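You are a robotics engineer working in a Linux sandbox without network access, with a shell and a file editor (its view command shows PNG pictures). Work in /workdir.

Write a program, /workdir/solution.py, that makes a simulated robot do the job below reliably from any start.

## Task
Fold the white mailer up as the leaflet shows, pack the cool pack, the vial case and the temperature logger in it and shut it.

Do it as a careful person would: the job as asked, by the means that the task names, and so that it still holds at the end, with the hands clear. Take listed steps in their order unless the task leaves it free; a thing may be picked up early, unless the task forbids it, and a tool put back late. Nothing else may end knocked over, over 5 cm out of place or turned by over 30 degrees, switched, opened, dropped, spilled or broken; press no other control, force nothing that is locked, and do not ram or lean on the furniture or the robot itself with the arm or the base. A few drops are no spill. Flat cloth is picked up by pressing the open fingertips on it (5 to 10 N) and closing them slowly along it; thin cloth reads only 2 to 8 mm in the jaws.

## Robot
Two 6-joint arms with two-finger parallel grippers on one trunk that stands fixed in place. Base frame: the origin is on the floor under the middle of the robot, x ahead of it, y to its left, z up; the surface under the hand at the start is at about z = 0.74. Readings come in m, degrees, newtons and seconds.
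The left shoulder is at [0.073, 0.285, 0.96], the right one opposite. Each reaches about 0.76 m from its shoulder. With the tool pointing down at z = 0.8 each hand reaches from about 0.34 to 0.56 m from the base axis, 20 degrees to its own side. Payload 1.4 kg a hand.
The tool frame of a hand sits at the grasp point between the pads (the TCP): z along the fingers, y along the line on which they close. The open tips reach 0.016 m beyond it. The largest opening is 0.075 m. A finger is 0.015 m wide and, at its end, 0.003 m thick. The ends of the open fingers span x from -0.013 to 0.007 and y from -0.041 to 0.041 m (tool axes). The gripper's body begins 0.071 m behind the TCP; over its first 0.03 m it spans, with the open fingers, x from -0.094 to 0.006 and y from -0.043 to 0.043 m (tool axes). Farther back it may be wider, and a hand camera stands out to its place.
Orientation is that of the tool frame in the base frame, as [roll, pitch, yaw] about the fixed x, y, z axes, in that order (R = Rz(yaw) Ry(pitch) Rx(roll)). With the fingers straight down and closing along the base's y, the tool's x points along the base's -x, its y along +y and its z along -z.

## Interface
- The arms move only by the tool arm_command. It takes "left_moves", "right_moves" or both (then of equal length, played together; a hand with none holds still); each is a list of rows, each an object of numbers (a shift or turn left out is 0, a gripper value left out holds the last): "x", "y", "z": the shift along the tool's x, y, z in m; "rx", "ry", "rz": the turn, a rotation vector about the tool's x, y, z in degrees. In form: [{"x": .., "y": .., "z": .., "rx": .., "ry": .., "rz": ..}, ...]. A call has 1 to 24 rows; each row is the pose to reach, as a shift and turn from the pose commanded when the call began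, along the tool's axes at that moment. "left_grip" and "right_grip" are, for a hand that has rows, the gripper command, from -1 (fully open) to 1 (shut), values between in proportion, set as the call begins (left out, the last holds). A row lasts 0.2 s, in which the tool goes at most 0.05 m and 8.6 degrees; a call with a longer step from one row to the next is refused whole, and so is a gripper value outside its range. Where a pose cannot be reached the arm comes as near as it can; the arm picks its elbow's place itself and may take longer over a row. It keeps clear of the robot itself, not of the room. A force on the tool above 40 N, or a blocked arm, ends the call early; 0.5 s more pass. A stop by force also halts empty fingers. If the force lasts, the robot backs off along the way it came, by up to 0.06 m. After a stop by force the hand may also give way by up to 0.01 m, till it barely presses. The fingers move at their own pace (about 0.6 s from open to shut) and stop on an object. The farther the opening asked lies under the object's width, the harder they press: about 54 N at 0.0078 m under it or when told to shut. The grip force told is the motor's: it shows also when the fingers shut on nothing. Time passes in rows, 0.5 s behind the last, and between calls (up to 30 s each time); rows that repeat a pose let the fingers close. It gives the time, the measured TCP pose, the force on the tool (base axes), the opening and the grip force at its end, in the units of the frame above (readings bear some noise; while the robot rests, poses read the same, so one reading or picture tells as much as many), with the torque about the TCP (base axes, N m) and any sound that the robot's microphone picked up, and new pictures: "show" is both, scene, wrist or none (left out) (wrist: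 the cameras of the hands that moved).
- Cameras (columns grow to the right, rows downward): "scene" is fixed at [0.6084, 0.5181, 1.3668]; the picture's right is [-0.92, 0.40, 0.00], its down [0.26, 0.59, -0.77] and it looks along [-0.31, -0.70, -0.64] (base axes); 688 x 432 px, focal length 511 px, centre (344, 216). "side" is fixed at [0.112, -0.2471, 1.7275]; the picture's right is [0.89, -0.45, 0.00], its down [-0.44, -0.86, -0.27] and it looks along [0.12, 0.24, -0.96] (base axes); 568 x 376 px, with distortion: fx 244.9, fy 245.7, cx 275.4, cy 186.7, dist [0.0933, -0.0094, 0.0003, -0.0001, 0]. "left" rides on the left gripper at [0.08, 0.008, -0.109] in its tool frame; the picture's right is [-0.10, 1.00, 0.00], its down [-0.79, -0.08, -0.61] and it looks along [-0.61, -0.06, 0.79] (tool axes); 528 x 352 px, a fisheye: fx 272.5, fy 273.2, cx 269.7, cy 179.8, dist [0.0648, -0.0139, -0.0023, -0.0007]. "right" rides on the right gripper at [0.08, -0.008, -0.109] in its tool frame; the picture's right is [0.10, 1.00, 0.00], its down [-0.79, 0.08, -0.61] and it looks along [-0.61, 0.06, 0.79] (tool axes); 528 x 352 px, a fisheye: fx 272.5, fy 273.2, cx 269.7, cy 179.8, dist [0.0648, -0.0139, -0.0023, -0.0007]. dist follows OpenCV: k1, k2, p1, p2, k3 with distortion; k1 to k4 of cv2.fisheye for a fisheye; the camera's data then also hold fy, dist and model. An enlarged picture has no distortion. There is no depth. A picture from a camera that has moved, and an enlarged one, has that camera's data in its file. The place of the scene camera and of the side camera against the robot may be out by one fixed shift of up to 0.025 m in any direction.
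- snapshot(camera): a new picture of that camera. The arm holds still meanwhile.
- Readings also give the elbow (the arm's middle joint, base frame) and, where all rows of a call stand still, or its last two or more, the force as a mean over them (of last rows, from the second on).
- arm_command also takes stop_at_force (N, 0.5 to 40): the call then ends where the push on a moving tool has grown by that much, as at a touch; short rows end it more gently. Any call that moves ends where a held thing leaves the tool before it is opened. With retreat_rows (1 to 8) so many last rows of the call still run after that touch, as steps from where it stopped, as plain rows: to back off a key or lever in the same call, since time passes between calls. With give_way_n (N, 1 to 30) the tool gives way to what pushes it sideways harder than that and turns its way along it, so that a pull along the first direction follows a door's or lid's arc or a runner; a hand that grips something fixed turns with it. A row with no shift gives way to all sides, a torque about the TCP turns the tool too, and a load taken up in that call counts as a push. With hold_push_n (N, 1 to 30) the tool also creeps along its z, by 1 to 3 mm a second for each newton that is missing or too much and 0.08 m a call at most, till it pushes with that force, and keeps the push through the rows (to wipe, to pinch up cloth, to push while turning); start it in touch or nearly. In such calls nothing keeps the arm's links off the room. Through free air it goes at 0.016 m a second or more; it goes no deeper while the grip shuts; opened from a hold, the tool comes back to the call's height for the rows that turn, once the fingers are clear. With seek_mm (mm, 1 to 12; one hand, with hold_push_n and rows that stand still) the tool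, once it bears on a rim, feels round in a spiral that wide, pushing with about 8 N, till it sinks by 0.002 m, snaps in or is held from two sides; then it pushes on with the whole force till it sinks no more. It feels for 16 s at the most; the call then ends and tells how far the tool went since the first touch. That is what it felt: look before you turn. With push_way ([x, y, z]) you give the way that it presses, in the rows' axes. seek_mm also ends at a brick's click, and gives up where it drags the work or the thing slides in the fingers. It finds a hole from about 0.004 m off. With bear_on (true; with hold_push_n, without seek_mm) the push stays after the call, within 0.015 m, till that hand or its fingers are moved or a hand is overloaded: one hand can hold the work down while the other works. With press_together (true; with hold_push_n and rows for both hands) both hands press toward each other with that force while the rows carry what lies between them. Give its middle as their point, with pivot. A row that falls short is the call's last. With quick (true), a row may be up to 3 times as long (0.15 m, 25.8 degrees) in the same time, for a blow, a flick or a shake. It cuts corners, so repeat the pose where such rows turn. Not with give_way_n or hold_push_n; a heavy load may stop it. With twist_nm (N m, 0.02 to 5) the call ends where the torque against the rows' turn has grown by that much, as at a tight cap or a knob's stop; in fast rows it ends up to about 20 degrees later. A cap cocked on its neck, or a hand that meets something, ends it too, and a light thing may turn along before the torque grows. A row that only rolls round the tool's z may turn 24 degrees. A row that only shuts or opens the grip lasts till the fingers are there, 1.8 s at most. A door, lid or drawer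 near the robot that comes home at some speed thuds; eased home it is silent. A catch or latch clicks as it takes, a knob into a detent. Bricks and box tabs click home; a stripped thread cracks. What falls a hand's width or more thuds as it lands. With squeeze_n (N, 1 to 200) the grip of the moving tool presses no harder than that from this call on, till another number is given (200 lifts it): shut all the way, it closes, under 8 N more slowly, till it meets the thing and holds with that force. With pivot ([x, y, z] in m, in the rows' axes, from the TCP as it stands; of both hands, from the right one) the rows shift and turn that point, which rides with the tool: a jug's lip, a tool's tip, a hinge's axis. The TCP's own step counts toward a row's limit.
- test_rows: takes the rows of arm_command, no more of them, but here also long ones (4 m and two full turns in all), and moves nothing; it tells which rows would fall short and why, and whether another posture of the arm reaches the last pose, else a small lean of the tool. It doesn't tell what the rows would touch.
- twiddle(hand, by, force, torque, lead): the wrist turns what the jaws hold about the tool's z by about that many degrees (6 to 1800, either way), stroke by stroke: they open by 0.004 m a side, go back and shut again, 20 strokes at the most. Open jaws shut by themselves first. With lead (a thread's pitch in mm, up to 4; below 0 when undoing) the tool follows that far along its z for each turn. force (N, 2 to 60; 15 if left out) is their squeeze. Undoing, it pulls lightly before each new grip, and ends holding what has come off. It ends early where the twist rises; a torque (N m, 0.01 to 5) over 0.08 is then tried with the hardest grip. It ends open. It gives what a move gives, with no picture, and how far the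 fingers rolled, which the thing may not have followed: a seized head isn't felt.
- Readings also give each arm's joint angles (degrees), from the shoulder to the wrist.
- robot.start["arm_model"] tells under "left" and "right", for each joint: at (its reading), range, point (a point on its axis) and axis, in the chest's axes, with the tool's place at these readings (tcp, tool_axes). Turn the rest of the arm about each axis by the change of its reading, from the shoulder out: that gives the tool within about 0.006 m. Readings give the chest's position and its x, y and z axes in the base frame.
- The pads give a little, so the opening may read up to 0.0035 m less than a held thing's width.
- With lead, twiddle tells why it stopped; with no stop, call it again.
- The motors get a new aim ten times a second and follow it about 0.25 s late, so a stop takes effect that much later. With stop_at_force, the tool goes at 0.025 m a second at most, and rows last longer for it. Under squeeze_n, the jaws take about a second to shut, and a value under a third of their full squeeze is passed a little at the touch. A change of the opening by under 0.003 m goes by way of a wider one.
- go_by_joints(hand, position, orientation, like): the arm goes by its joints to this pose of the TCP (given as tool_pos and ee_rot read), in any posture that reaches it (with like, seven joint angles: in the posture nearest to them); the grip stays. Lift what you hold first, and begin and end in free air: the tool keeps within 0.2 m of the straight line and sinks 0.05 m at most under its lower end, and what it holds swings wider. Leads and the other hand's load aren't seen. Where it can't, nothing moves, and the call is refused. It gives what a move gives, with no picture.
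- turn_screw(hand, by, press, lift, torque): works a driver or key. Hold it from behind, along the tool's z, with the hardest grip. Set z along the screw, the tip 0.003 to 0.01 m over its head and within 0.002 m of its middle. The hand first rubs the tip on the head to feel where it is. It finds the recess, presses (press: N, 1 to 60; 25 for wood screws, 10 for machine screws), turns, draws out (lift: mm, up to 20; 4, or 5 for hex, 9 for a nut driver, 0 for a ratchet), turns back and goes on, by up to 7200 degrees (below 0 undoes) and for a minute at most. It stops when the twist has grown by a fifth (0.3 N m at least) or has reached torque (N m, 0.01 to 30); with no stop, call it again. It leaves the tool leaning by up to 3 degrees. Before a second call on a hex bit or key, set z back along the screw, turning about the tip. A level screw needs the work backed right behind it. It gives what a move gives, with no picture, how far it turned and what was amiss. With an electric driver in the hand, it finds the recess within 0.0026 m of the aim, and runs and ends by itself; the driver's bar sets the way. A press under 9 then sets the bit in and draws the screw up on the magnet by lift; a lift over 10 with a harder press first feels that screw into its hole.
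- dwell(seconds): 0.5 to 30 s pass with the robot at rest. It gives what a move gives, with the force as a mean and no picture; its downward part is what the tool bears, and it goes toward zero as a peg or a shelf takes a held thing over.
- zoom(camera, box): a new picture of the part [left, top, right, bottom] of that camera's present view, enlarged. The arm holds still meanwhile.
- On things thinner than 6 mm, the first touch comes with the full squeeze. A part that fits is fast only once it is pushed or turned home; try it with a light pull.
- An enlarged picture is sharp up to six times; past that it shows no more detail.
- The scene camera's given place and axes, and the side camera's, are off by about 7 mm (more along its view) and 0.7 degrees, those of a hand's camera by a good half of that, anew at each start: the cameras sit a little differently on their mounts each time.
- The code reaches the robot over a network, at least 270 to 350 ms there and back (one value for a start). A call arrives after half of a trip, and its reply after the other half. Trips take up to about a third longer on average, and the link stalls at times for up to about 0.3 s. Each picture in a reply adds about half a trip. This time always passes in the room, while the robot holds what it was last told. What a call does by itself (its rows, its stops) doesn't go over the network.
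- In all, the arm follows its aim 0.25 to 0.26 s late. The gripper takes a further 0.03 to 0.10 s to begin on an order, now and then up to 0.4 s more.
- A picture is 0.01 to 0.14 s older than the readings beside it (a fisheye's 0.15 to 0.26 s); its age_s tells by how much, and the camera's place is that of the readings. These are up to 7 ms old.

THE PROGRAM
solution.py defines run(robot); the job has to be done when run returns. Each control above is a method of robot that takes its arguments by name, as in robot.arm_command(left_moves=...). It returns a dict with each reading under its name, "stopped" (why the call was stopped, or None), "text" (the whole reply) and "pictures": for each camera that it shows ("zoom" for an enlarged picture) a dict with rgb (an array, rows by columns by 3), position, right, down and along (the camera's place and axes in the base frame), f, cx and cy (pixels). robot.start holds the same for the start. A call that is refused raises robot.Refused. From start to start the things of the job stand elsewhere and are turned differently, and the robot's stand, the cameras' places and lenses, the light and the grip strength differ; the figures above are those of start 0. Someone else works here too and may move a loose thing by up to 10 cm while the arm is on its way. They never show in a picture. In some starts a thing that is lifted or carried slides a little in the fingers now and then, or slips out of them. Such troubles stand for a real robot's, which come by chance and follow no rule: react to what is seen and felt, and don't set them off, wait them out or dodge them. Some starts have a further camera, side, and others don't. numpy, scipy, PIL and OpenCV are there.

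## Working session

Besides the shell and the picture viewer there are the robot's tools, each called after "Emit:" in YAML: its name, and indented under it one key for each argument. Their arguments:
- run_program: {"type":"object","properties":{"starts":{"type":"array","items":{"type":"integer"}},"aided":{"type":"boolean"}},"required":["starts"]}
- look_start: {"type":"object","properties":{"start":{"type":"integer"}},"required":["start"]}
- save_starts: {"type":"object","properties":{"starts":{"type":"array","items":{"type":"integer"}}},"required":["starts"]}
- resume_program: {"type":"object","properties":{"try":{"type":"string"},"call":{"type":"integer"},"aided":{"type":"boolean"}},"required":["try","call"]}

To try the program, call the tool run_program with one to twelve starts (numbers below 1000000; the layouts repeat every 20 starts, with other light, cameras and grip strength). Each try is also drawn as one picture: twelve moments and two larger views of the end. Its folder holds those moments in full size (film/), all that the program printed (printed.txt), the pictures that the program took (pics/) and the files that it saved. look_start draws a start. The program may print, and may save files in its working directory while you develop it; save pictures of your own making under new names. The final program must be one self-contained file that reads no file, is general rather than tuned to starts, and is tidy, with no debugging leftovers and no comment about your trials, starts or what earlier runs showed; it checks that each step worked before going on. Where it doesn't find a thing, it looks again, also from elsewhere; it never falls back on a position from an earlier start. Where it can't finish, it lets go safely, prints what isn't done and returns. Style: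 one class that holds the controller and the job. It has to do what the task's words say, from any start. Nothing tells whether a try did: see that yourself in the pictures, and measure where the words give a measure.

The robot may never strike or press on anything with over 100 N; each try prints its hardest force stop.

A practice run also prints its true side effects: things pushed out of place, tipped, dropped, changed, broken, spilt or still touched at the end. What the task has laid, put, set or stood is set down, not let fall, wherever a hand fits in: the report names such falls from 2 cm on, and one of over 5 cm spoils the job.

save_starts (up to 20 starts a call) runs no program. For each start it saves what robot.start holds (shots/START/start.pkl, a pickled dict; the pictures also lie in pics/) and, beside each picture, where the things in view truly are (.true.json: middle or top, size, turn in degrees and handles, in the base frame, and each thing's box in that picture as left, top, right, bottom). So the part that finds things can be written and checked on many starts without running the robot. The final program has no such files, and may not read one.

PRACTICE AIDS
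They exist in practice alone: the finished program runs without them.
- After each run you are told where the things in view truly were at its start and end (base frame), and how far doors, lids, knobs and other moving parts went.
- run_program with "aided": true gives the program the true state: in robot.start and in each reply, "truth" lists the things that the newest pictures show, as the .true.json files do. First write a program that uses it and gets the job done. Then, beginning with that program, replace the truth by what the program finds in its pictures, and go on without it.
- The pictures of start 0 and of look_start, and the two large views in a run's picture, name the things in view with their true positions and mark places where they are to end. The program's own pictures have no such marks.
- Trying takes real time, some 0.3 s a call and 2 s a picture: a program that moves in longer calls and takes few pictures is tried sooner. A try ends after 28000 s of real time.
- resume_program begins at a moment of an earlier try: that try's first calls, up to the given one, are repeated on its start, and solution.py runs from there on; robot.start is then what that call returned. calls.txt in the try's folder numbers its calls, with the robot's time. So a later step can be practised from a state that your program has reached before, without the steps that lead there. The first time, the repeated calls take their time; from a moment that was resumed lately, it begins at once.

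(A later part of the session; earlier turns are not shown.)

```bash
cd /workdir && cat src/d_items.py
```

```text
    # ------------------------------------------------------------ carrying the things

    def reachable(self, hand, tool):
        """Whether the hand can take this pose clear of the robot's plate, the table and the leaflet."""
        balls, radius = apply(tool, HAND_BALLS[:, :3]), HAND_BALLS[:, 3]
        to_plate = np.linalg.norm(balls - np.clip(balls, *PLATFORM), axis=1)
        to_leaflet = (self.far - balls[:, 0]) * cos(LEAFLET_LEAN) + (balls[:, 2] - TABLE) * sin(LEAFLET_LEAN)
        to_left = np.maximum(self.left + 20 - balls[:, 1], np.where(balls[:, 0] < self.far - 200, 99, 0))
        if (np.min([to_plate, to_leaflet, to_left, balls[:, 2] - TABLE - 10], 0) - radius).min() < 14:
            return False
        arm = self.arms[hand]
        joints, miss = solve_joints(arm, tool, arm.rest)
        return miss < 1 and spare_turn(arm, joints) > 4 and joints[2] > 0.62

    def workable(self, hand, tool):
        return all(self.reachable(hand, shifted) for shifted in (tool, pose(HOVER * UP) @ tool))

    def choose_grasp(self, hand, name, grasps):
        """The first of these grasps that the hand can take and that leaves room for the fingers."""
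        for grasp in grasps:
            tool = on_table(self.items[name]) @ grasp.tool
            fingers = apply(tool, grid([-12, 5], np.array([-1, 1]) * (grasp.opening / 2 + 4), [14]))
            crowded = any((np.abs(unapply(on_table(place), fingers))[:, :2] < ITEMS[other].size[:2] / 2 + 2).all(1).any()
                          for other, place in self.items.items() if other != name)
            if not crowded and self.workable(hand, tool):
                return grasp
        return None

    def travel(self, hand, tool):
        """Takes the open hand over the table to a pose, and looks from there."""
        goal, now = Way(tool, NO_PUSH, FINGERTIP), self.arms[hand].way
        path = [self.shifted(hand, max(0, TABLE + HOVER - now.pose[2, 3]) * UP), goal]
        joints, _ = solve_joints(self.arms[hand], tool, self.arms[hand].rest)
        if abs(joints[5] - self.arms[hand].joints[5]) > 2.4:  # the short way round would pass the wrist's stop
            path.insert(1, self.way(hand, (380, 300, 110), tilt(15, 0), -U, frame=WORLD))
        return self.take_views({hand: path})[0]

    def sight_near(self, view, name):
        """Notes the thing's place from a close picture and tells how far that is from where it was thought."""
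        sightings = [(np.linalg.norm(s.place[:2] - self.items[name][:2]), s) for s in sight_item(view, ITEMS[name])]
        distance, sighting = min(sightings, key=lambda pair: pair[0], default=(np.inf, None))
        if distance < 200:
            self.items[name] = sighting.place
        return distance

    def seek_item(self, name):
        """Looks for a thing all over the table, from more places if it isn't seen at first."""
        self.items.pop(name, None)
        for stops in (SURVEY[:1], SURVEY[1:4], SEARCH):
            self.clear_hands()
            self.find_items(self.tour(stops), [name])
            if name in self.items:
                return
        raise RuntimeError(f"the {name} can't be found")

    def hand_for(self, name):
        return "left" if self.items[name][1] > 0 else "right"

    def pick(self, name, grasps):
        """Looks at the thing from close by and lifts it. Gives hand and grasp, or None if no grasp suits."""
        for _ in range(5):
            hand = self.hand_for(name)
            grasp = self.choose_grasp(hand, name, grasps)
            if grasp is None:
                return None
            hover = pose(HOVER * UP) @ on_table(self.items[name]) @ grasp.tool
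            moved = self.sight_near(self.travel(hand, hover), name)
            if moved > 200:
                self.seek_item(name)
            grasp = self.choose_grasp(hand, name, grasps) if moved < 25 else None
            if grasp is None or apart(hover, on_table(self.items[name]) @ grasp.tool)[1] > 25:
                continue
            way = Way(on_table(self.items[name]) @ grasp.tool, NO_PUSH, FINGERTIP)
            self.move(hand, self.shifted(hand, 28 * UP, way), width=grasp.opening, hold=1)
            self.move(hand, way, step=12, hold=1)
            self.move(hand, way, width=0, hold=5, squeeze_n=ITEM_SQUEEZE)
            if abs(self.opening(hand) - grasp.width - 2) < 8:
                self.carrying = True
                self.move(hand, self.shifted(hand, CARRY * UP), step=15)
                return hand, grasp
            self.release(hand, OPEN)
        raise RuntimeError(f"the {name} can't be gripped")

    def release(self, hand, width, leaving=HOVER * UP):
        self.carrying = False
        self.move(hand, self.shifted(hand, 0 * UP), width=width, hold=3, squeeze_n=200)
        self.move(hand, self.shifted(hand, leaving), step=25)

    def set_down(self, hand, grasp, tool, width, leaving=HOVER * UP):
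        if abs(self.opening(hand) - grasp.width - 2) > 8:
            raise RuntimeError("the thing has slipped out of the fingers")
        way = Way(tool, NO_PUSH, FINGERTIP)
        self.move(hand, self.shifted(hand, 12 * UP, way), step=20)
        self.move(hand, way._replace(force=-2 * UP), step=8, hold=1)
        self.release(hand, width, leaving)

    def work_area(self, goal):
        """For each spot of the map, how far it is from what the blank and the hands sweep over."""
        outline = np.vstack([panel.outline for panel in PANELS.values()])
        outline = np.c_[outline, np.zeros(len(outline))]
        shapes = [np.vstack([apply(on_table(place), outline) for place in np.linspace(self.place, goal, 8)]),
                  apply(on_table(goal), grid([100, 275], [-255, 130], [0])),
                  grid(WORK_X + np.array([-150, 215]), goal[1] + np.array([-245, 245]), [0]),
                  grid(WORK_X + np.array([-60, 105]), goal[1] + np.array([-360, 360]), [0])]
        clear = np.ones((len(MAP_X), len(MAP_Y)), np.uint8)
        for shape in shapes:
            cells = np.round((shape[:, [1, 0]] - [MAP_Y[0], MAP_X[0]]) / MAP_STEP).astype(np.int32)
            cv2.fillConvexPoly(clear, cv2.convexHull(cells), 0)
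        return MAP_STEP * cv2.distanceTransform(clear, cv2.DIST_L2, 5)

    def in_the_way(self, name, area):
        cells = (item_corners(ITEMS[name].size, self.items[name])[:, :2] - [MAP_X[0], MAP_Y[0]]) / MAP_STEP
        cells = np.clip(np.round(cells).astype(int), 0, np.array(area.shape) - 1)
        return area[cells[:, 0], cells[:, 1]].min() < 12

    def parking_place(self, hand, name, grasp, area):
        """A free spot beside the work from which the thing can be packed later."""
        spots = grid(MAP_X, MAP_Y)[((area > 48) & (self.room > 52)).ravel()]
        for other, place in self.items.items():
            if other != name:
                spots = spots[np.linalg.norm(spots - place[:2], axis=1) > 100]
        cost = (np.linalg.norm(spots - (450, 400 * SIDE[hand]), axis=1)
                + 0.5 * np.linalg.norm(spots - self.items[name][:2], axis=1))
        for spot in spots[np.argsort(cost)[:300:10]]:
            outward = np.degrees(np.arctan2(*(spot - self.arms[hand].points[0, :2])[::-1]))
            for yaw in outward + np.array([0, 180, 25, 205, -25, 155]):
                if (self.workable(hand, on_table((*spot, yaw)) @ grasp.tool)
                        and any(self.workable(hand, on_table((*spot, yaw)) @ g.tool) for g in packing_grasps(name))):
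                    return np.array([*spot, yaw])
        raise RuntimeError(f"there is no free spot for the {name}")

    def park(self, name, area):
        picked = self.pick(name, any_grasps(name))
        if picked is None:
            raise RuntimeError(f"the {name} is out of reach")
        hand, grasp = picked
        place = self.parking_place(hand, name, grasp, area)
        tool = on_table(place) @ grasp.tool
        self.move(hand, Way(pose(CARRY * UP) @ tool, NO_PUSH, FINGERTIP), step=25)
        self.items[name] = place
        self.set_down(hand, grasp, tool, grasp.opening)
        if self.sight_near(self.take_views({hand: [self.arms[hand].way]})[0], name) > 200:
            self.seek_item(name)

    def clear_hands(self):
        """Lets go, backs both hands off along their fingers and lifts them."""
        self.carrying = False
        for hand, arm in self.arms.items():
            if arm.way.pose[2, 3] < TABLE + 100 or arm.width < OPEN:
                self.move(hand, self.shifted(hand, 0 * UP), width=min(OPEN, self.opening(hand) + 20), hold=2,
                          squeeze_n=200)
                self.move(hand, self.shifted(hand, 50 * UP - 30 * arm.way.pose[:3, 2]))

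    def make_room(self, goal):
        """Moves the things that lie where the blank and the hands will be."""
        area = self.work_area(goal)
        for _ in range(8):
            for name in set(ITEMS) - set(self.items):
                self.seek_item(name)
            names = [name for name in ITEMS if self.in_the_way(name, area)]
            if not names:
                return
            try:
                self.park(max(names, key=lambda name: abs(self.items[name][1])), area)
            except RuntimeError as trouble:
                print("Trying again:", trouble)
                self.clear_hands()
        raise RuntimeError("the things can't be moved out of the way")

    # ------------------------------------------------------------ sliding the mailer

    def slide(self, goal):
        """Presses on the mailer with both hands and slides it toward a place on the table."""
        start = self.place.copy()
        twist = np.clip((goal[2] - start[2] + 180) % 360 - 180, -40, 40)
        spots = {}
        for hand, side in SIDE.items():
            if self.angles[hand + " wall"] > 60:
                spots[hand] = np.array([-8, 89 * side, 62])
            elif self.angles["back"] > 60 or self.angles["front"] > 60:
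                spots[hand] = np.array([0, 135 * side, 3])
            else:
                spots[hand] = np.array([*(82 * ray(90 * side - start[2] - twist / 2)), 3])

        def touching(share, height=0.0, force=NO_PUSH):
            place = start + share * np.array([*(goal[:2] - start[:2]), twist])
            ways = {}
            for hand, spot in spots.items():
                point = (apply(on_table(place), spot) - TABLE * UP) * [1, SIDE[hand], 1] + (height + 3) * UP
                lean = tilt(np.interp(point[0], [240, 330], [0, 16]), 34)
                ways[hand] = self.way(hand, point, lean, V, force, frame=WORLD)
            return ways

        def together(*steps):
            return {hand: [ways[hand] for ways in steps] for hand in HANDS}

        self.play(together(touching(0, 50)), dict.fromkeys(HANDS, 0), squeeze_n=200)
        self.play(together(touching(0, 12)), hold=1)
        self.play(together(touching(0), touching(0, 0, -SLIDE_PUSH * UP)), step=7, hold=1)
        path = [touching(share, 0, -SLIDE_PUSH * UP) for share in (0, 0.25, 0.5, 0.75, 1)]
        for hand in HANDS:
            pull = path[-1][hand].pose[:3, 3] - path[0][hand].pose[:3, 3]
            pull *= 0.5 * SLIDE_PUSH / max(np.linalg.norm(pull), 6)
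            for ways in path:
                ways[hand] = ways[hand]._replace(force=ways[hand].force + pull)
        self.play(together(*path), step=11, hold=1)
        rest = {hand: Way(self.measured(hand), NO_PUSH, FINGERTIP) for hand in HANDS}
        self.play({hand: [rest[hand], self.shifted(hand, 45 * UP, rest[hand])] for hand in HANDS})
        self.place = start + [*(goal[:2] - start[:2]), twist]

    def station(self, behind=0, before=0, farthest=WORK_X):
        """The place for a step that needs so much room behind the base's middle and so much table before it."""
        return np.array([max(min(farthest, self.far - behind), self.near + before), min(0, self.left - 445), 0])

    def bring_to(self, goal, reach=10, swing=4):
        """Slides the mailer until it lies at the goal."""
        for _ in range(7):
            self.place[2] = (self.place[2] + 180) % 360 - 180
            if (np.abs(self.place - goal) < [reach, 2 * reach, swing]).all():
                return
            self.slide(goal)
            self.look()
        raise RuntimeError("the mailer doesn't slide into place")
```

```bash
cd /workdir && cat src/e_folds.py src/f_job.py src/z_run.py
```

```text
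    # ------------------------------------------------------------ holding the mailer and pushing its flaps

    def bear(self, hand, way, width, over=55):
        """Comes down gently on a waypoint and takes up its push."""
        self.move(hand, self.shifted(hand, over * UP, way), width=width, squeeze_n=200)
        self.settle(hand, self.shifted(hand, 10 * UP, way))
        self.move(hand, self.shifted(hand, 0 * UP, way), step=7)
        self.move(hand, way, step=20, hold=1)

    def hold_flat(self, hand, u, v, width, out, force=20.0, front=0, over=55, forward=0):
        """Presses with the fingertips on card that lies on the table."""
        way = self.way(hand, (u, v, 1 + 6.5 * sin(out)), tilt(front, out), V, -force * UP)
        self.bear(hand, way._replace(point=way.point + forward * np.sign(-way.pose[0, 1]) * V), width, over)

    def hold_floor(self, hand):
        """Presses on the base between the raised front and back walls."""
        self.move(hand, self.way(hand, (-30, 150, 150), tilt(18, 30), V), width=0)
        self.hold_flat(hand, 18, 36, 0, 30, 18, front=18, over=95)

    def retire(self, hand, height=0):
        self.move(hand, *self.lifting(hand, height), self.home(hand))

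    def pry(self, hand, crease, outward, length, x, squeeze, roll, pitch=0):
        """Lifts the edge of a flap that lies flat.

        One finger holds the card inside the crease, the other is shut on the cut edge, and the hand rolls
        about the first.
        """
        def stance(inset, angle, force=0.0, outer=0.0, width=OPEN):
            z = (outward * sin(angle) - UP * cos(angle)) * cos(pitch) - x * sin(pitch)
            spot = np.array([*crease, 3 + 6.5 * sin(pitch)]) + (length - inset) * outward
            way = self.way(hand, spot, z, x, -force * UP, finger=-outward, width=width)
            return way._replace(point=way.point * [1, 1 - 2 * outer, 1])  # the outer finger's share of the push

        level = -2.3  # the outer fingertip lies on the table, lower than the inner one by the card's thickness
        self.move(OTHER[hand], self.home(OTHER[hand]))
        self.bear(hand, stance(OPEN - 4, level, PRY_PUSH, 0.18), OPEN, 42)
        self.move(hand, stance(OPEN - 5, level, PRY_PUSH, 0.18, OPEN - 2), width=0, squeeze_n=squeeze, hold=3)
        width = max(self.opening(hand), 60)
        self.move(hand, *(stance(width, angle, PRY_PUSH, -0.09, width)
                          for angle in np.linspace(level, roll, int(np.ceil((roll - level) / 8.2)) + 1)[1:]),
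                  step=50, twist=8.5)
        self.move(hand, stance(width, roll, PRY_PUSH / 2, 0, width), stance(width, roll / 2, 3, 0, width),
                  width=OPEN, squeeze_n=200)
        self.move(hand, self.shifted(hand, 42 * UP, stance(OPEN - 4, 0)))

    def pushing(self, hand, fold, angle, force=0.0, gap=0.0, radius=None):
        """The waypoint at which the shut fingers bear on a flap that stands at this angle."""
        planned, front, out, _, dig = course(fold, angle)
        radius = planned if radius is None else radius
        along, normal = heading(fold, angle), heading(fold, angle + 90)
        fingers = FINGERS @ axes(tilt(front, out), fold.x).T
        touching = ((fingers @ along <= max(fold.length - radius, 1)) & (fingers[:, 2] <= fold.top - fold.crease[2]))
        tip = fold.crease + radius * along - (1.5 + gap + (fingers[touching] @ normal).max()) * normal
        tip[2] = max(tip[2], -fingers[:, 2].min())
        return self.way(hand, tip, tilt(front, out), fold.x, force * normal - (force > 0) * dig * along)

    def push_round(self, hand, fold, angle, goal, waypoint=None):
        """Pushes a flap round to an angle, harder wherever it lags behind the fingers' path."""
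        waypoint = waypoint or self.pushing
        force, slipped = fold.force, 0.0
        for _ in range(25):
            aim = min(angle + fold.stride, goal)
            way = waypoint(hand, fold, aim, force, radius=course(fold, aim)[0] + slipped)
            self.move(hand, way, step=12, hold=1)
            planned, reached = (complex(*(np.array([fold.flat, fold.raised]) @ (tip - fold.crease)))
                                for tip in (self.tip(hand, way.pose), self.tip(hand)))
            lag = np.angle(planned / reached)
            angle = aim - np.degrees(lag)
            limit = course(fold, angle)[3]
            if angle > goal - fold.slack or (aim == goal and force >= limit):
                return
            behind = lag * abs(reached) / max(self.softness(hand, heading(fold, angle + 90)), 1.2)
            force = float(np.clip(force + (1.8 if aim == goal else 0.8) * behind, 0.5, limit))
            slipped += abs(reached) - abs(planned)
            slipped -= np.clip(slipped, -fold.slip, fold.slip)

    def ease_back(self, hand, fold, *angles):
        self.move(hand, *(self.pushing(hand, fold, angle) for angle in angles))

    # ------------------------------------------------------------ the front and back walls and their ears

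    def pry_wing(self):
        self.pry("right", (170, 82.3), V, 50.2, -U, 9, 22, pitch=22)

    def pry_front(self):
        self.pry("right", (-51.5, 30), -U, 59, V, 11, 22)

    def pry_side(self, hand):
        self.pry(hand, (-25, 159), V, 57.5, -U, 10, 38)

    def raise_lid(self):
        """Shovels one finger in under the pried wing and swings lid and back wall up."""
        def shovel(angle, v, over=0.0, lift=0.0, push=0.0):
            along, normal = heading(BACK_WALL, angle), heading(BACK_WALL, angle + 90)
            slant = turn(UP, np.radians(np.interp(angle, [15, 60], [14, 0])))  # spares reach and room at the back
            return self.way("right", 51.5 * U + 118 * along + over * normal + v * V, slant @ tilt(0, 64),
                            slant @ -along, lift * normal - push * V, finger=-normal, width=OPEN)

        lean = np.interp(self.place[0], [250, 340], [-8, 14])  # clear of the robot's plate and the table's edge
        self.hold_flat("left", -23 + lean, 60, 40, 34, front=lean)
        self.move("right", shovel(0, 150, 40), width=OPEN)
        self.settle("right", shovel(0, 142, 10))
        self.move("right", shovel(0, 140, 2.7, -1), step=8, hold=1)
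        self.move("right", shovel(0, 115, 2.7, -0.5, 1.5), shovel(0, 85, 3.5, 0, 2.5), shovel(0, 66, 4, 0, 4),
                  shovel(15, 66, 0, 2, 1), step=9)
        self.move("right", *(shovel(angle, 66, 0, 2.5) for angle in (30, 45, 60, 75, 90, 104)), step=20)
        self.move("right", *(shovel(angle, 66) for angle in (90, 75, 60, 46)), shovel(46, 160))
        self.move("right", self.way("right", (60, 230, 140), tilt(0, 40), -U))
        self.move("left", *self.lifting("left", 60))

    def fold_front(self):
        start = max(8, self.angles["front"] - 20)
        entry = self.pushing("right", FRONT_WALL, start, radius=69)
        self.move("right", self.shifted("right", 40 * UP, entry), width=0)
        self.hold_flat("left", 27, 45, 28, 42, 26, forward=10)
        self.move("right", entry, step=12, hold=1)
        self.move("right", self.pushing("right", FRONT_WALL, start, 0.3), step=10, hold=1)
        self.push_round("right", FRONT_WALL, start, 160)
        self.ease_back("right", FRONT_WALL, 145, 130, 110, 90, 70)
        self.move("right", self.way("right", (-100, 80, 110), tilt(33, 18), V), self.home("right"))
        self.move("left", *self.lifting("left", 70))

    def fold_back(self):
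        start = np.clip(self.angles["back"] - 17, 25, 65)
        entry = self.pushing("right", BACK_WALL, start)
        aside = self.way("right", (51.5 + 100 * cos(start), 165, 100 * sin(start) - 6), tilt(14, 48), -U)
        self.hold_flat("left", -5, 148, OPEN, 44)
        self.move("right", self.way("right", (60, 240, 130), tilt(0, 58), -U), aside, entry, width=0)
        self.push_round("right", BACK_WALL, start + 4, 163)
        self.ease_back("right", BACK_WALL, 145, 130, 110, 90, 70)
        self.move("right", self.shifted("right", -135 * self.box[:3, 1]), self.way("right", (20, 230, 130), tilt(0, 45), -U))
        self.move("left", self.shifted("left", 0 * UP), self.way("left", (-5, 190, 70), tilt(0, 44), V))

    def fold_ears(self, hand):
        """Folds both ears of one side in, far enough for them to spring back along the base's edge."""
        back, front = (self.angles[f"{hand} {wall} ear"] for wall in ("back", "front"))
        self.move(hand, self.home(hand), width=0)
        self.hold_floor(OTHER[hand])
        if back < 35:
            start = min(back, -20) - 12
            entry = self.pushing(hand, BACK_EAR_START, start, gap=8)
            aside = self.shifted(hand, SIDE[hand] * 55 * self.box[:3, 1] + 12 * UP, entry)
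            self.move(hand, self.way(hand, (40, 210, 100), tilt(0, 50), BACK_EAR_START.x), aside, entry)
            self.push_round(hand, BACK_EAR_START, start + 20, 102)
            self.ease_back(hand, BACK_EAR_START, 80, 55, 30)
            self.move(hand, self.way(hand, (25, 175, 45), tilt(10, 50), BACK_EAR_START.x))
        if back < EAR_ANGLE:
            self.move(hand, self.way(hand, (15, 200, 60), tilt(22, 45), V), self.way(hand, (45, 155, 28), tilt(22, 45), V),
                      self.pushing(hand, BACK_EAR, 15, gap=3))
            self.push_round(hand, BACK_EAR, 40, 170)
            self.ease_back(hand, BACK_EAR, 140, 115, 90, 70)
            self.move(hand, *self.lifting(hand, 55))
        if front < EAR_ANGLE:
            entry = self.pushing(hand, FRONT_EAR, min(front - 22, 20), gap=5)
            self.move(hand, self.shifted(hand, 70 * UP, entry), entry)
            self.push_round(hand, FRONT_EAR, min(front - 7, 35), 168)
            self.ease_back(hand, FRONT_EAR, 140, 115, 90, 70)
        self.retire(hand, 65)
        self.move(OTHER[hand], *self.lifting(OTHER[hand], 110))

    # ------------------------------------------------------------ the side walls

    def straddling(self, hand, spot, out, width, force=(0, 0), front=40, u=18):
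        """The waypoint at which the jaws open across a side wall, with the inner finger's pad at (v, w)."""
        z = np.array([sin(front), -sin(out) * cos(front), -cos(out) * cos(front)])
        tip = np.array(spot) + 6 * sin(front) * ray(90 - out)
        return self.way(hand, (u, *tip), z, -U, (0, *force), finger=-V, width=width)

    def fold_side(self, hand):
        """Raises a side wall, rolls its inner wall over the ears and works the tab into its slot."""
        def raising(angle, radius, out, width, force, front, u):
            return self.straddling(hand, (93.4, 1.5) + radius * ray(angle), out, width, force * ray(angle + 90), front, u)

        self.move(hand, self.home(hand), width=0)
        self.hold_floor(OTHER[hand])
        self.move(hand, self.straddling(hand, (236, 60), 50, 0, front=12, u=0))
        self.move(hand, self.straddling(hand, (232, 8), 58, 0, front=12, u=0), hold=1)
        self.move(hand, self.straddling(hand, (226, 3), 58, 0, front=12, u=0),
                  self.straddling(hand, (206, 3), 58, 0, front=12, u=0), step=12)
        self.move(hand, raising(12, 108, 58, 0, 1, 12, 0), raising(30, 102, 52, 0, 1, 24, 5),
                  raising(40, 100, 46, 0, 1, 30, 10), step=20)
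        self.move(hand, raising(55, 94, 44, 64, 1, 36, 10), width=64, hold=2)
        self.move(hand, raising(65, 80, 42, 64, 1, 40, 14), raising(78, 72, 42, 64, 1, 40, 18),
                  raising(90, 69, 42, 64, 2, 40, 18), step=20)
        # A push close to the narrow top strip folds that strip; one farther out would fold the inner wall alone.
        for top, radius, out, force, drag in ((20, 8, 42, 7, 0), (40, 8, 42, 7, 1), (60, 10, 42, 6, 2),
                                              (80, 12, 38, 6, 3), (95, 14, 32, 6, 3.5), (105, 16, 25, 6, 3.5)):
            along, normal = ray(110 + top), ray(200 + top)
            spot = WALL_TOP + 6.6 * ray(90 + top) + radius * along - 1.5 * normal
            self.move(hand, self.straddling(hand, spot, out, 64, force * normal + drag * along), step=12, hold=1)
        for angle, radius, out, width, force in ((205, 38, 24, 50, 2.5), (215, 40, 16, 44, 2.5), (230, 44, 6, 40, 2)):
            normal = ray(angle + 90)
            spot = (WALL_TOP + 6.6 * ray(45 + angle / 2) + radius * ray(angle)
                    - (1.5 + 3 * max(0, sin(angle + out))) * normal)
            self.move(hand, self.straddling(hand, spot, out, width, force * normal - (3, 0)),
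                      width=width, step=12, hold=1, squeeze_n=25)
        self.move(hand, self.straddling(hand, (73, 18), 0, 22, (-1, 0)), self.straddling(hand, (85.3, 20), 7, 9.6),
                  width=0, step=20, hold=4)
        for out, force in ((0, 0), (-8, 4), (-15, 6), (0, 0)):
            self.move(hand, self.straddling(hand, (85.3, 19), out, 9.6, (0, -force)), step=12, hold=2)
        self.move(hand, self.arms[hand].way, width=max(35, self.opening(hand) + 20), hold=2, squeeze_n=200)
        self.retire(hand, 70)
        self.move(OTHER[hand], *self.lifting(OTHER[hand], 100))

    # ------------------------------------------------------------ packing

    def pack(self, name):
        picked = self.pick(name, packing_grasps(name))
        if picked is None:
            self.park(name, self.work_area(self.place))
            return
        hand, grasp = picked
        v, roll = SLOTS[name]

        def over(u, height, roll):
            return (self.box @ pose((u, v, 3 + height + grasp.width / 2 * abs(sin(roll))), turn(U, np.radians(roll)))
                    @ on_table((0, 0, grasp.yaw)) @ pose(-TABLE * UP) @ grasp.tool)

        self.move(hand, self.shifted(hand, 60 * UP), self.way(hand, (-25, 200, 90), tilt(PACKING_LEAN), -U),
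                  *(Way(tool, NO_PUSH, FINGERTIP) for tool in (over(-15, 85, 0), over(-4, 70, roll))), step=25)
        self.settle(hand, Way(over(0, 30, roll), NO_PUSH, FINGERTIP))
        self.items.pop(name)
        self.set_down(hand, grasp, over(1, 0, roll), grasp.width + 8, 85 * UP - 12 * self.box[:3, 0])

    # ------------------------------------------------------------ the lid

    def clamp_wall(self, hand):
        """Holds the mailer by a finished side wall."""
        def clamp(w, width, force=0):
            return self.straddling(hand, (90.1 - width / 2, w), 0, width, (0, -force), front=30, u=-10)

        self.move(hand, clamp(110, 40), width=40)
        self.move(hand, clamp(38, 40), hold=1)
        self.move(hand, clamp(38, 9.6), width=0, squeeze_n=30, hold=4)
        self.move(hand, clamp(38, 9.6, 14), hold=1)

    def free_wall(self, hand):
        self.move(hand, self.shifted(hand, 0 * UP))
        self.move(hand, self.arms[hand].way, width=40, hold=2, squeeze_n=200)
        self.retire(hand, 72)

    def fold_wing(self, hand):
        """Pushes a wing round with the front finger and pinches it flat against the upright lid."""
        def pad(forward, v, width, force=NO_PUSH):
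            return self.way(hand, WING.crease + forward * WING.raised + v * V, (sin(10), -sin(68), -cos(68)), -UP,
                            force, finger=-U, width=width)

        def waypoint(_, fold, angle, force, radius):
            lean = np.interp(angle, [70, 115], [6, 0])  # the lid gives way until the wing is upright
            v, forward = radius * ray(angle) - np.interp(angle, [0, 90], [4.5, 1.5]) * ray(angle + 90)
            return pad(lean + forward, v, 50, force * heading(fold, angle + 90))

        outside = self.way(hand, (20, 200, 170), (0.2, -1, -0.8), V - UP)
        self.move(hand, outside, pad(-30, 100, 50), pad(-30, 39, 50), width=50)
        self.push_round(hand, WING, 0, 120, waypoint)
        self.move(hand, pad(30, -28, 42, -2 * V), pad(8, -38, 11), width=11, step=8, hold=3)
        self.move(hand, pad(8, -38, 11), width=60, hold=2)
        self.move(hand, pad(50, -5, 60), pad(50, 100, 60), outside, self.home(hand))

    def fold_tuck(self, hand):
        """Clamps the tuck flap from the side and rolls it forward over the lid's edge."""
        def clamp(angle, back=0.0, off=0.0):
            along = np.insert(ray(86 + angle), 1, 0)
            z = -unit(V + along)
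            return self.way(hand, np.insert(lid_point(86 - back, 86), 1, 36) + 24 * along - off * z, z, V)

        # The lid is leant back at the end, since the wrist can't roll farther.
        rolled = {angle: clamp(angle, 22 * max(0, angle - 45) / 35) for angle in (15, 30, 45, 52, 60, 75, 80)}
        self.move(hand, self.way(hand, (0, 220, 220), (0.3, -1, -1), V), clamp(0, off=60), width=60)
        self.move(hand, clamp(0), hold=1)
        self.move(hand, clamp(0), width=0, hold=4, squeeze_n=40)
        self.move(hand, *(rolled[angle] for angle in (15, 30, 45, 60, 75, 80)), hold=1)
        self.move(hand, *(rolled[angle] for angle in (75, 60, 52)))
        self.move(hand, clamp(52, 3), width=40, hold=2, squeeze_n=200)
        self.move(hand, clamp(52, 3, 70), self.home(hand))

    def shut_lid(self, hand):
        """Swings the lid down with the tuck flap caged between the fingers, so that it goes in behind the wall."""
        def jaws(spot, lean, width, force=(0, 0), finger=-U, v=8):
            z = (sin(lean) * cos(18), -sin(18), -cos(lean) * cos(18))
            u, w = spot + 6 * sin(18) * ray(90 + lean)
            return self.way(hand, (u, v, w), z, V, (force[0], 0, force[1]), finger=finger, width=width)

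        holder = OTHER[hand]
        self.move(holder, self.way(holder, (-8, 130, 110), tilt(0, 50), V), width=50)
        self.bear(holder, self.way(holder, (-8, 85.5, 68), tilt(0, 50), V, -15 * UP), 50, 15)
        first, _ = tuck_push(self.angles["back"] + self.angles["lid"], self.angles["tuck"], 34, self.angles["back"])
        self.move(hand, jaws(np.array([-20, 215]), 10, 50, v=120), jaws(first + (4, 20), 16, 50, v=20), width=50)
        trim = np.zeros(2)
        for lid, tuck, radius, lean, width in SHUTTING:
            spot, force = tuck_push(lid, tuck, radius, np.interp(lid, [86, 95], [85, 90]), lean if width < 50 else None)
            self.move(hand, jaws(spot, lean, width, force + trim), width=width, step=12, hold=1)
            lag = self.tip(hand, self.arms[hand].way.pose) - self.tip(hand)
            trim = np.clip(trim + lag[[0, 2]] * (0.18, 0.28), -3, 3)
        for lid, lean, width, force in ((166, 0, 41, 4.5), (166, 0, 72, 4.5), (180, 5, 72, 6), (180, 5, 72, 12)):
            spot = lid_point(lid, 90, 62) + 1.5 * ray(lid - 90)
            self.move(hand, jaws(spot, lean, width, (0, -force), finger=U), width=width, step=10, hold=1)
        self.retire(hand, 60)
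        self.retire(holder, 50)

    # ------------------------------------------------------------ the job

    def achieve(self, goal, station, done, *action, tries=4):
        """Repeats an action, with a new look after each try, until its goal is seen to be reached."""
        for _ in range(tries):
            if done():
                return
            try:
                self.bring_to(station)
                action[0](*action[1:])
            except (RuntimeError, self.robot.Refused) as trouble:
                print(f"Trying again for {goal}: {trouble}")
                self.clear_hands()
            self.look()
        if not done():
            raise RuntimeError(f"gave up on {goal}")

    def beyond(self, **least):
        return lambda: all(self.angles[name.replace("_", " ")] >= angle for name, angle in least.items())

    def side_angle(self, hand):
        return sum(self.angles[f"{hand} {name}"] for name in ("wall", "top", "inner"))

    def prepare(self):
        self.survey()
        flat = self.station(288, farthest=360)
        self.make_room(flat)
        self.look()
        self.bring_to(flat)
        self.calibrate(self.tour(CLOSE_UPS))

    def lift_lid(self):
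        def attempt():
            if self.angles["right wing"] < 5:
                self.pry_wing()
            else:
                self.raise_lid()

        self.achieve("a lifted lid", self.station(288, farthest=360), self.beyond(back=35), attempt, tries=7)

    def pry_walls(self):
        self.achieve("a lifted front wall", self.station(0, 130), self.beyond(front=5), self.pry_front)
        for hand in HANDS:
            self.achieve(f"a lifted {hand} side", self.station(), lambda: self.side_angle(hand) > 9, self.pry_side, hand)

    def raise_walls(self):
        self.achieve("an upright front wall", self.station(), self.beyond(front=80), self.fold_front)
        self.achieve("an upright back wall", self.station(205), self.beyond(back=80), self.fold_back)

    def turn_ears(self):
        for hand in HANDS:
            self.achieve(f"turned-in {hand} ears", self.station(188),
                         lambda: min(self.angles[f"{hand} {wall} ear"] for wall in ("front", "back")) >= EAR_ANGLE,
                         self.fold_ears, hand)

    def lock_sides(self):
        for hand in HANDS:
            self.achieve(f"a locked {hand} side", self.station(), lambda: self.side_angle(hand) > 255, self.fold_side, hand)

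    def pack_all(self):
        for name in SLOTS:
            self.achieve(f"a packed {name}", self.station(), lambda: name not in self.items, self.pack, name)

    def turn_flaps(self):
        def holding(action, hand):
            self.clamp_wall(OTHER[hand])
            action(hand)
            self.free_wall(OTHER[hand])

        for hand in HANDS:
            self.achieve(f"a folded {hand} wing", self.station(), lambda: self.angles[hand + " wing"] > 82,
                         holding, self.fold_wing, hand)
        self.achieve("a folded tuck flap", self.station(), self.beyond(tuck=42), holding, self.fold_tuck, "right")

    def shut(self):
        self.achieve("a shut lid", self.station(), self.beyond(lid=82), self.shut_lid, "right")


def run(robot):
    Packer(robot).do_job()
```

```bash
cd /workdir && cat ed.py && cat check.py && cat s1.py && cat s4.py
```

```text
def sub(f,a,b,c=1):
    f='/workdir/'+(f if '/' in f or f.startswith(('dev','check')) else 'src/'+f); s=open(f).read(); assert a in s,(f,a[:80]); assert c!=1 or s.count(a)==1,('many',f,a[:80]); open(f,'w').write(s.replace(a,b))
def cut(f,a,b,new):
    """replace from the start of a up to (not including) b"""
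    f='/workdir/'+(f if '/' in f or f.startswith(('dev','check')) else 'src/'+f); s=open(f).read(); i=s.index(a); j=s.index(b,i+len(a)) if b else len(s); open(f,'w').write(s[:i]+new+s[j:])
# dry run of the steps: joint limits, gaps, room needed
import sys,pickle,inspect,numpy as np,cv2
import main; from main import *
import body,kin
ST=pickle.load(open('/workdir/shots/9/start.pkl','rb')); KK={h:kin.Kin(ST['arm_model'][h]) for h in HANDS}
DIST=[cv2.distanceTransform((RASTER!=i).astype(np.uint8),cv2.DIST_L2,5) for i in range(len(PANELS))]
def card_gap(S,box,angles,skip=()):
    P=unapply(box,S[:,:3]); best=(999,'',0)
    for i,(n,F) in enumerate(zip(PANELS,panel_frames(angles))):
        if n in skip: continue
        p=unapply(F,P); c=np.clip(np.round(p[:,:2]+300),0,599).astype(int)
        d=np.hypot(DIST[i][c[:,1],c[:,0]]+np.linalg.norm(p[:,:2]+300-c,axis=1)*(np.abs(p[:,:2]).max(1)>299),p[:,2]-1.5)-1.5-S[:,3]
        best=min(best,(d.min(),n,int(d.argmin())))
    return best
class R: start=ST; Refused=KeyError
class Dry(Packer):
    def __init__(s,place,angles):
        super().__init__(R); s.place=np.array(place,float); s.angles.update(angles); s.reply=dict(ST); s.reply.update(stopped=None,text=''); s.rec={}; s.far=900; s.left=600; s.near=100; s.on=False
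        for h in HANDS: s.move(h,s.watching(h))
        s.on=True
    def note(s,k,v,info=''):
        if k not in s.rec or v<s.rec[k][0]:
            fr=[f for f in inspect.stack(0)[2:12] if f.filename.endswith('main.py') and f.function not in('play','move','settle','take_views','<genexpr>','bear','retire','ease_back','push_round','hold_flat','hold_floor')]
            s.rec[k]=(v,f'{fr[0].function}:{fr[0].lineno}' if fr else '',info)
    def measured(s,hand):
        w=s.arms[hand].way; f=np.linalg.norm(w.force)
        return pose(-w.force/f*(4 if f<20 and s.lagging() else 0))@w.pose if f else w.pose
    def lagging(s): return any(f.function=='push_round' for f in inspect.stack(0)[1:5])
    def opening(s,h): return max(s.arms[h].width,getattr(s,'held',0))
    def send(s,rows,options):
        for row in rows:
            S={}
            for h in HANDS:
                a=s.arms[h]; way,q,qc=row[h] if h in row else (a.way,a.joints,a.sent)
                S[h]=(body.arm_spheres(KK[h],qc,h,a.width),body.arm_spheres(KK[h],q,h,a.width)*1000)
                if h in row and s.on:
                    m=np.degrees(np.minimum(q-a.limits[:,0],a.limits[:,1]-q)); s.note('joint',m.min(),f'{h[0]}J{m.argmin()+1}')
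                    s.note('elbow',np.degrees(q[2]),h[0]); s.note('plat',1000*body.platform_gap(S[h][0]),h[0])
                    P=S[h][1][:-17-6]; P=np.vstack([P,S[h][1][-17:]]); w=P[:,2]-TABLE
                    s.note('behind',-((P[:,0]+P[:,3]*1.1-0.466*np.minimum(w,270)).max()-s.place[0]),h[0])
                    if h=='left':
                        k=P[:,0]>300; s.note('left',-((P[k,1]+P[k,3]-np.interp(w[k]-P[k,3],[70,71,135,136],[5,25,25,50])).max(initial=0)-s.place[1]))
                    B=S[h][1][S[h][1][:,3]>0]; s.note('table',(B[:,2]-B[:,3]-TABLE).min(),h[0])
                    g=card_gap(B,s.box,s.angles,s.skip); s.note('card',g[0],f'{h[0]} {g[1]} {g[2]}')
            if s.on: s.note('arms',1000*body.gap(S['left'][0],S['right'][0]))
        for hand,(way,joints,sent) in rows[-1].items():
            a=s.arms[hand]; a.way,a.joints,a.sent=way,joints,sent; s.reply[hand+'_joint angles']=np.insert(np.degrees(joints),2,0)
    def take_views(s,paths): s.play(paths,dict.fromkeys(paths,OPEN),step=45,twist=8); return []
    def look(s,*a,**k): s.take_views({h:[s.watching(h)] for h in HANDS})
    def pick(s,name,grasps):
        h='left' if name=='cool pack' else 'right'; s.items[name]=np.array([450,400*SIDE[h],15*SIDE[h]]); g=grasps[0]; s.on=False
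        s.move(h,Way(pose(CARRY*UP)@on_table(s.items[name])@g.tool,NO_PUSH,FINGERTIP),width=g.width); s.held=g.width; s.on=True; return h,g
A0={'right wing':10}; A1={**A0,'back':48}; A2={**A1,'front':6,'left inner':16,'right inner':16}
A3={**A2,'front':87,'left front ear':-33,'right front ear':-33}; A4={**A3,'back':88,'front':82,'left back ear':-33,'right back ear':-33}
A5={**A4,**{f'{h} {w} ear':85 for h in HANDS for w in('front','back')}}
A6={**A5,**{f'{h} {w}':90 for h in HANDS for w in('wall','top','inner')},'back':86}; A7={**A6,'left wing':88,'right wing':88}; A8={**A7,'tuck':51,'back':84}
LID=('back','lid','tuck','left wing','right wing','left back ear','right back ear')
def holding(d,a,h): d.clamp_wall(OTHER[h]); a(h); d.free_wall(OTHER[h])
STEPS={'wingpry':({},lambda d:d.pry_wing(),()),'lid':(A0,lambda d:d.raise_lid(),()),'frontpry':(A1,lambda d:d.pry_front(),()),
 'sidepry':(A1,lambda d:[(d.pry_side(h),d.look()) for h in HANDS],()),'front':(A2,lambda d:d.fold_front(),()),'back':(A3,lambda d:d.fold_back(),LID),
 'earsL':(A4,lambda d:d.fold_ears('left'),()),'earsR':(A4,lambda d:d.fold_ears('right'),()),'sideL':(A5,lambda d:d.fold_side('left'),()),'sideR':(A5,lambda d:d.fold_side('right'),()),
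 'pack':(A6,lambda d:[(d.pack(n),d.look()) for n in SLOTS],()),'wingL':(A6,lambda d:holding(d,d.fold_wing,'left'),()),'wingR':(A6,lambda d:holding(d,d.fold_wing,'right'),()),
 'tuck':(A7,lambda d:holding(d,d.fold_tuck,'right'),LID),'shut':(A8,lambda d:d.shut_lid('right'),LID),
 'slide':({},lambda d:d.slide(d.place+[5,5,3]),()),'slide2':(A4,lambda d:d.slide(d.place+[5,5,3]),()),'slide3':(A6,lambda d:d.slide(d.place+[5,5,3]),()),'close':({},lambda d:d.tour(CLOSE_UPS),())}
def check(name,places,verbose=True):
    A,f,skip=STEPS[name]; rec={}
    for p in places:
        d=Dry(p,A); d.skip=skip
        try: f(d); d.look()
        except RuntimeError as e: d.note('fail',-1,str(e)); import traceback; print('   FAIL',p,e,[f'{x.name}:{x.lineno}' for x in traceback.extract_tb(sys.exc_info()[2])][2:5])
        for k,v in d.rec.items():
            if k not in rec or v[0]<rec[k][0]: rec[k]=v+(p,)
    lim=dict(joint=3,elbow=42,plat=15,arms=14,behind=-140,left=-435,table=8,card=4)
    print(name,' '.join(f'{k} {rec[k][0]:.0f}' for k in lim if k in rec))
    for k in lim:
        if k in rec and rec[k][0]<lim[k]: print('      ',k,f'{rec[k][0]:.0f}',*rec[k][1:])
if __name__=='__main__':
    names=sys.argv[1].split(',') if sys.argv[1]!='all' else STEPS
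    places=eval(sys.argv[2]) if len(sys.argv)>2 else [(390,0,0)]
    for n in names: check(n,places)
import pickle,sys,numpy as np,cv2
from main import *
S=pickle.load(open(f'runs/{sys.argv[1]}/shots.pkl','rb'))[int(sys.argv[2]):int(sys.argv[3])]
I=[]
for s in S:
    v=make_view(s['picture'],s['hand'],s['joints'],s['camera']); im=s['picture']['rgb'][:,:,::-1].copy()
    for n,it in ITEMS.items():
        for o in colour_patches(v,it): cv2.polylines(im,[o.astype(np.int32)],True,(255,0,255),1)
    cv2.putText(im,f"{s['n']} {s['hand']}",(5,340),0,0.6,(0,255,255),1)
    I.append(im)
k=2 if len(I)<=4 else 3
while len(I)%k: I.append(0*I[0])
cv2.imwrite('v/a.jpg',np.vstack([np.hstack(I[i:i+k]) for i in range(0,len(I),k)]))
import pickle,sys,numpy as np,cv2
from main import *
I=[]
X,Y=np.arange(900,100,-2.5),np.arange(800,-600,-2.5)
cells=grid(X,Y,[TABLE]).reshape(len(X),len(Y),3)
for run in sys.argv[1:]:
    S=pickle.load(open(f'runs/{run}/shots.pkl','rb'))[:10]
    st=pickle.load(open(f'runs/{run}/state.pkl','rb')); st=st[min(st)]
    acc=np.zeros(cells.shape); best=np.zeros(cells.shape[:2])
    for s in S:
        arm=st['arms'][s['hand']]; cam=tool_pose(arm,s['joints'])@camera_mount(arm)
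        v=make_view(s['picture'],s['hand'],s['joints'],cam); px=project(v,cells)
        ok=sample(np.ones_like(v.red),px)*(px[...,1]<150+np.where(np.abs(px[...,0]-264)>170,200,np.where(np.abs(px[...,0]-264)<55,110,0)))
        d=cells-cam[:3,3]; w=ok*(-d[...,2])/np.linalg.norm(d,axis=2)**2
        rgb=np.stack([sample(v.rgb[...,c].copy(),px) for c in range(3)],-1)
        acc[w>best]=rgb[w>best]; best=np.maximum(best,w)
    im=acc[...,::-1].astype(np.uint8).copy()
    for x in range(200,900,100): cv2.line(im,(0,int((900-x)/2.5)),(8,int((900-x)/2.5)),(0,255,255)); cv2.putText(im,str(x),(10,int((900-x)/2.5)+4),0,0.35,(0,255,255))
    for y in range(-500,800,100): cv2.line(im,(int((800-y)/2.5),0),(int((800-y)/2.5),320 if y in(400,-400) else 8),(0,255,255))
    cv2.putText(im,run,(400,310),0,0.5,(0,255,255)); I.append(im)
while len(I)%3: I.append(0*I[0])
cv2.imwrite('v/a.jpg',np.vstack([np.hstack(I[i:i+3]) for i in range(0,len(I),3)]))
```

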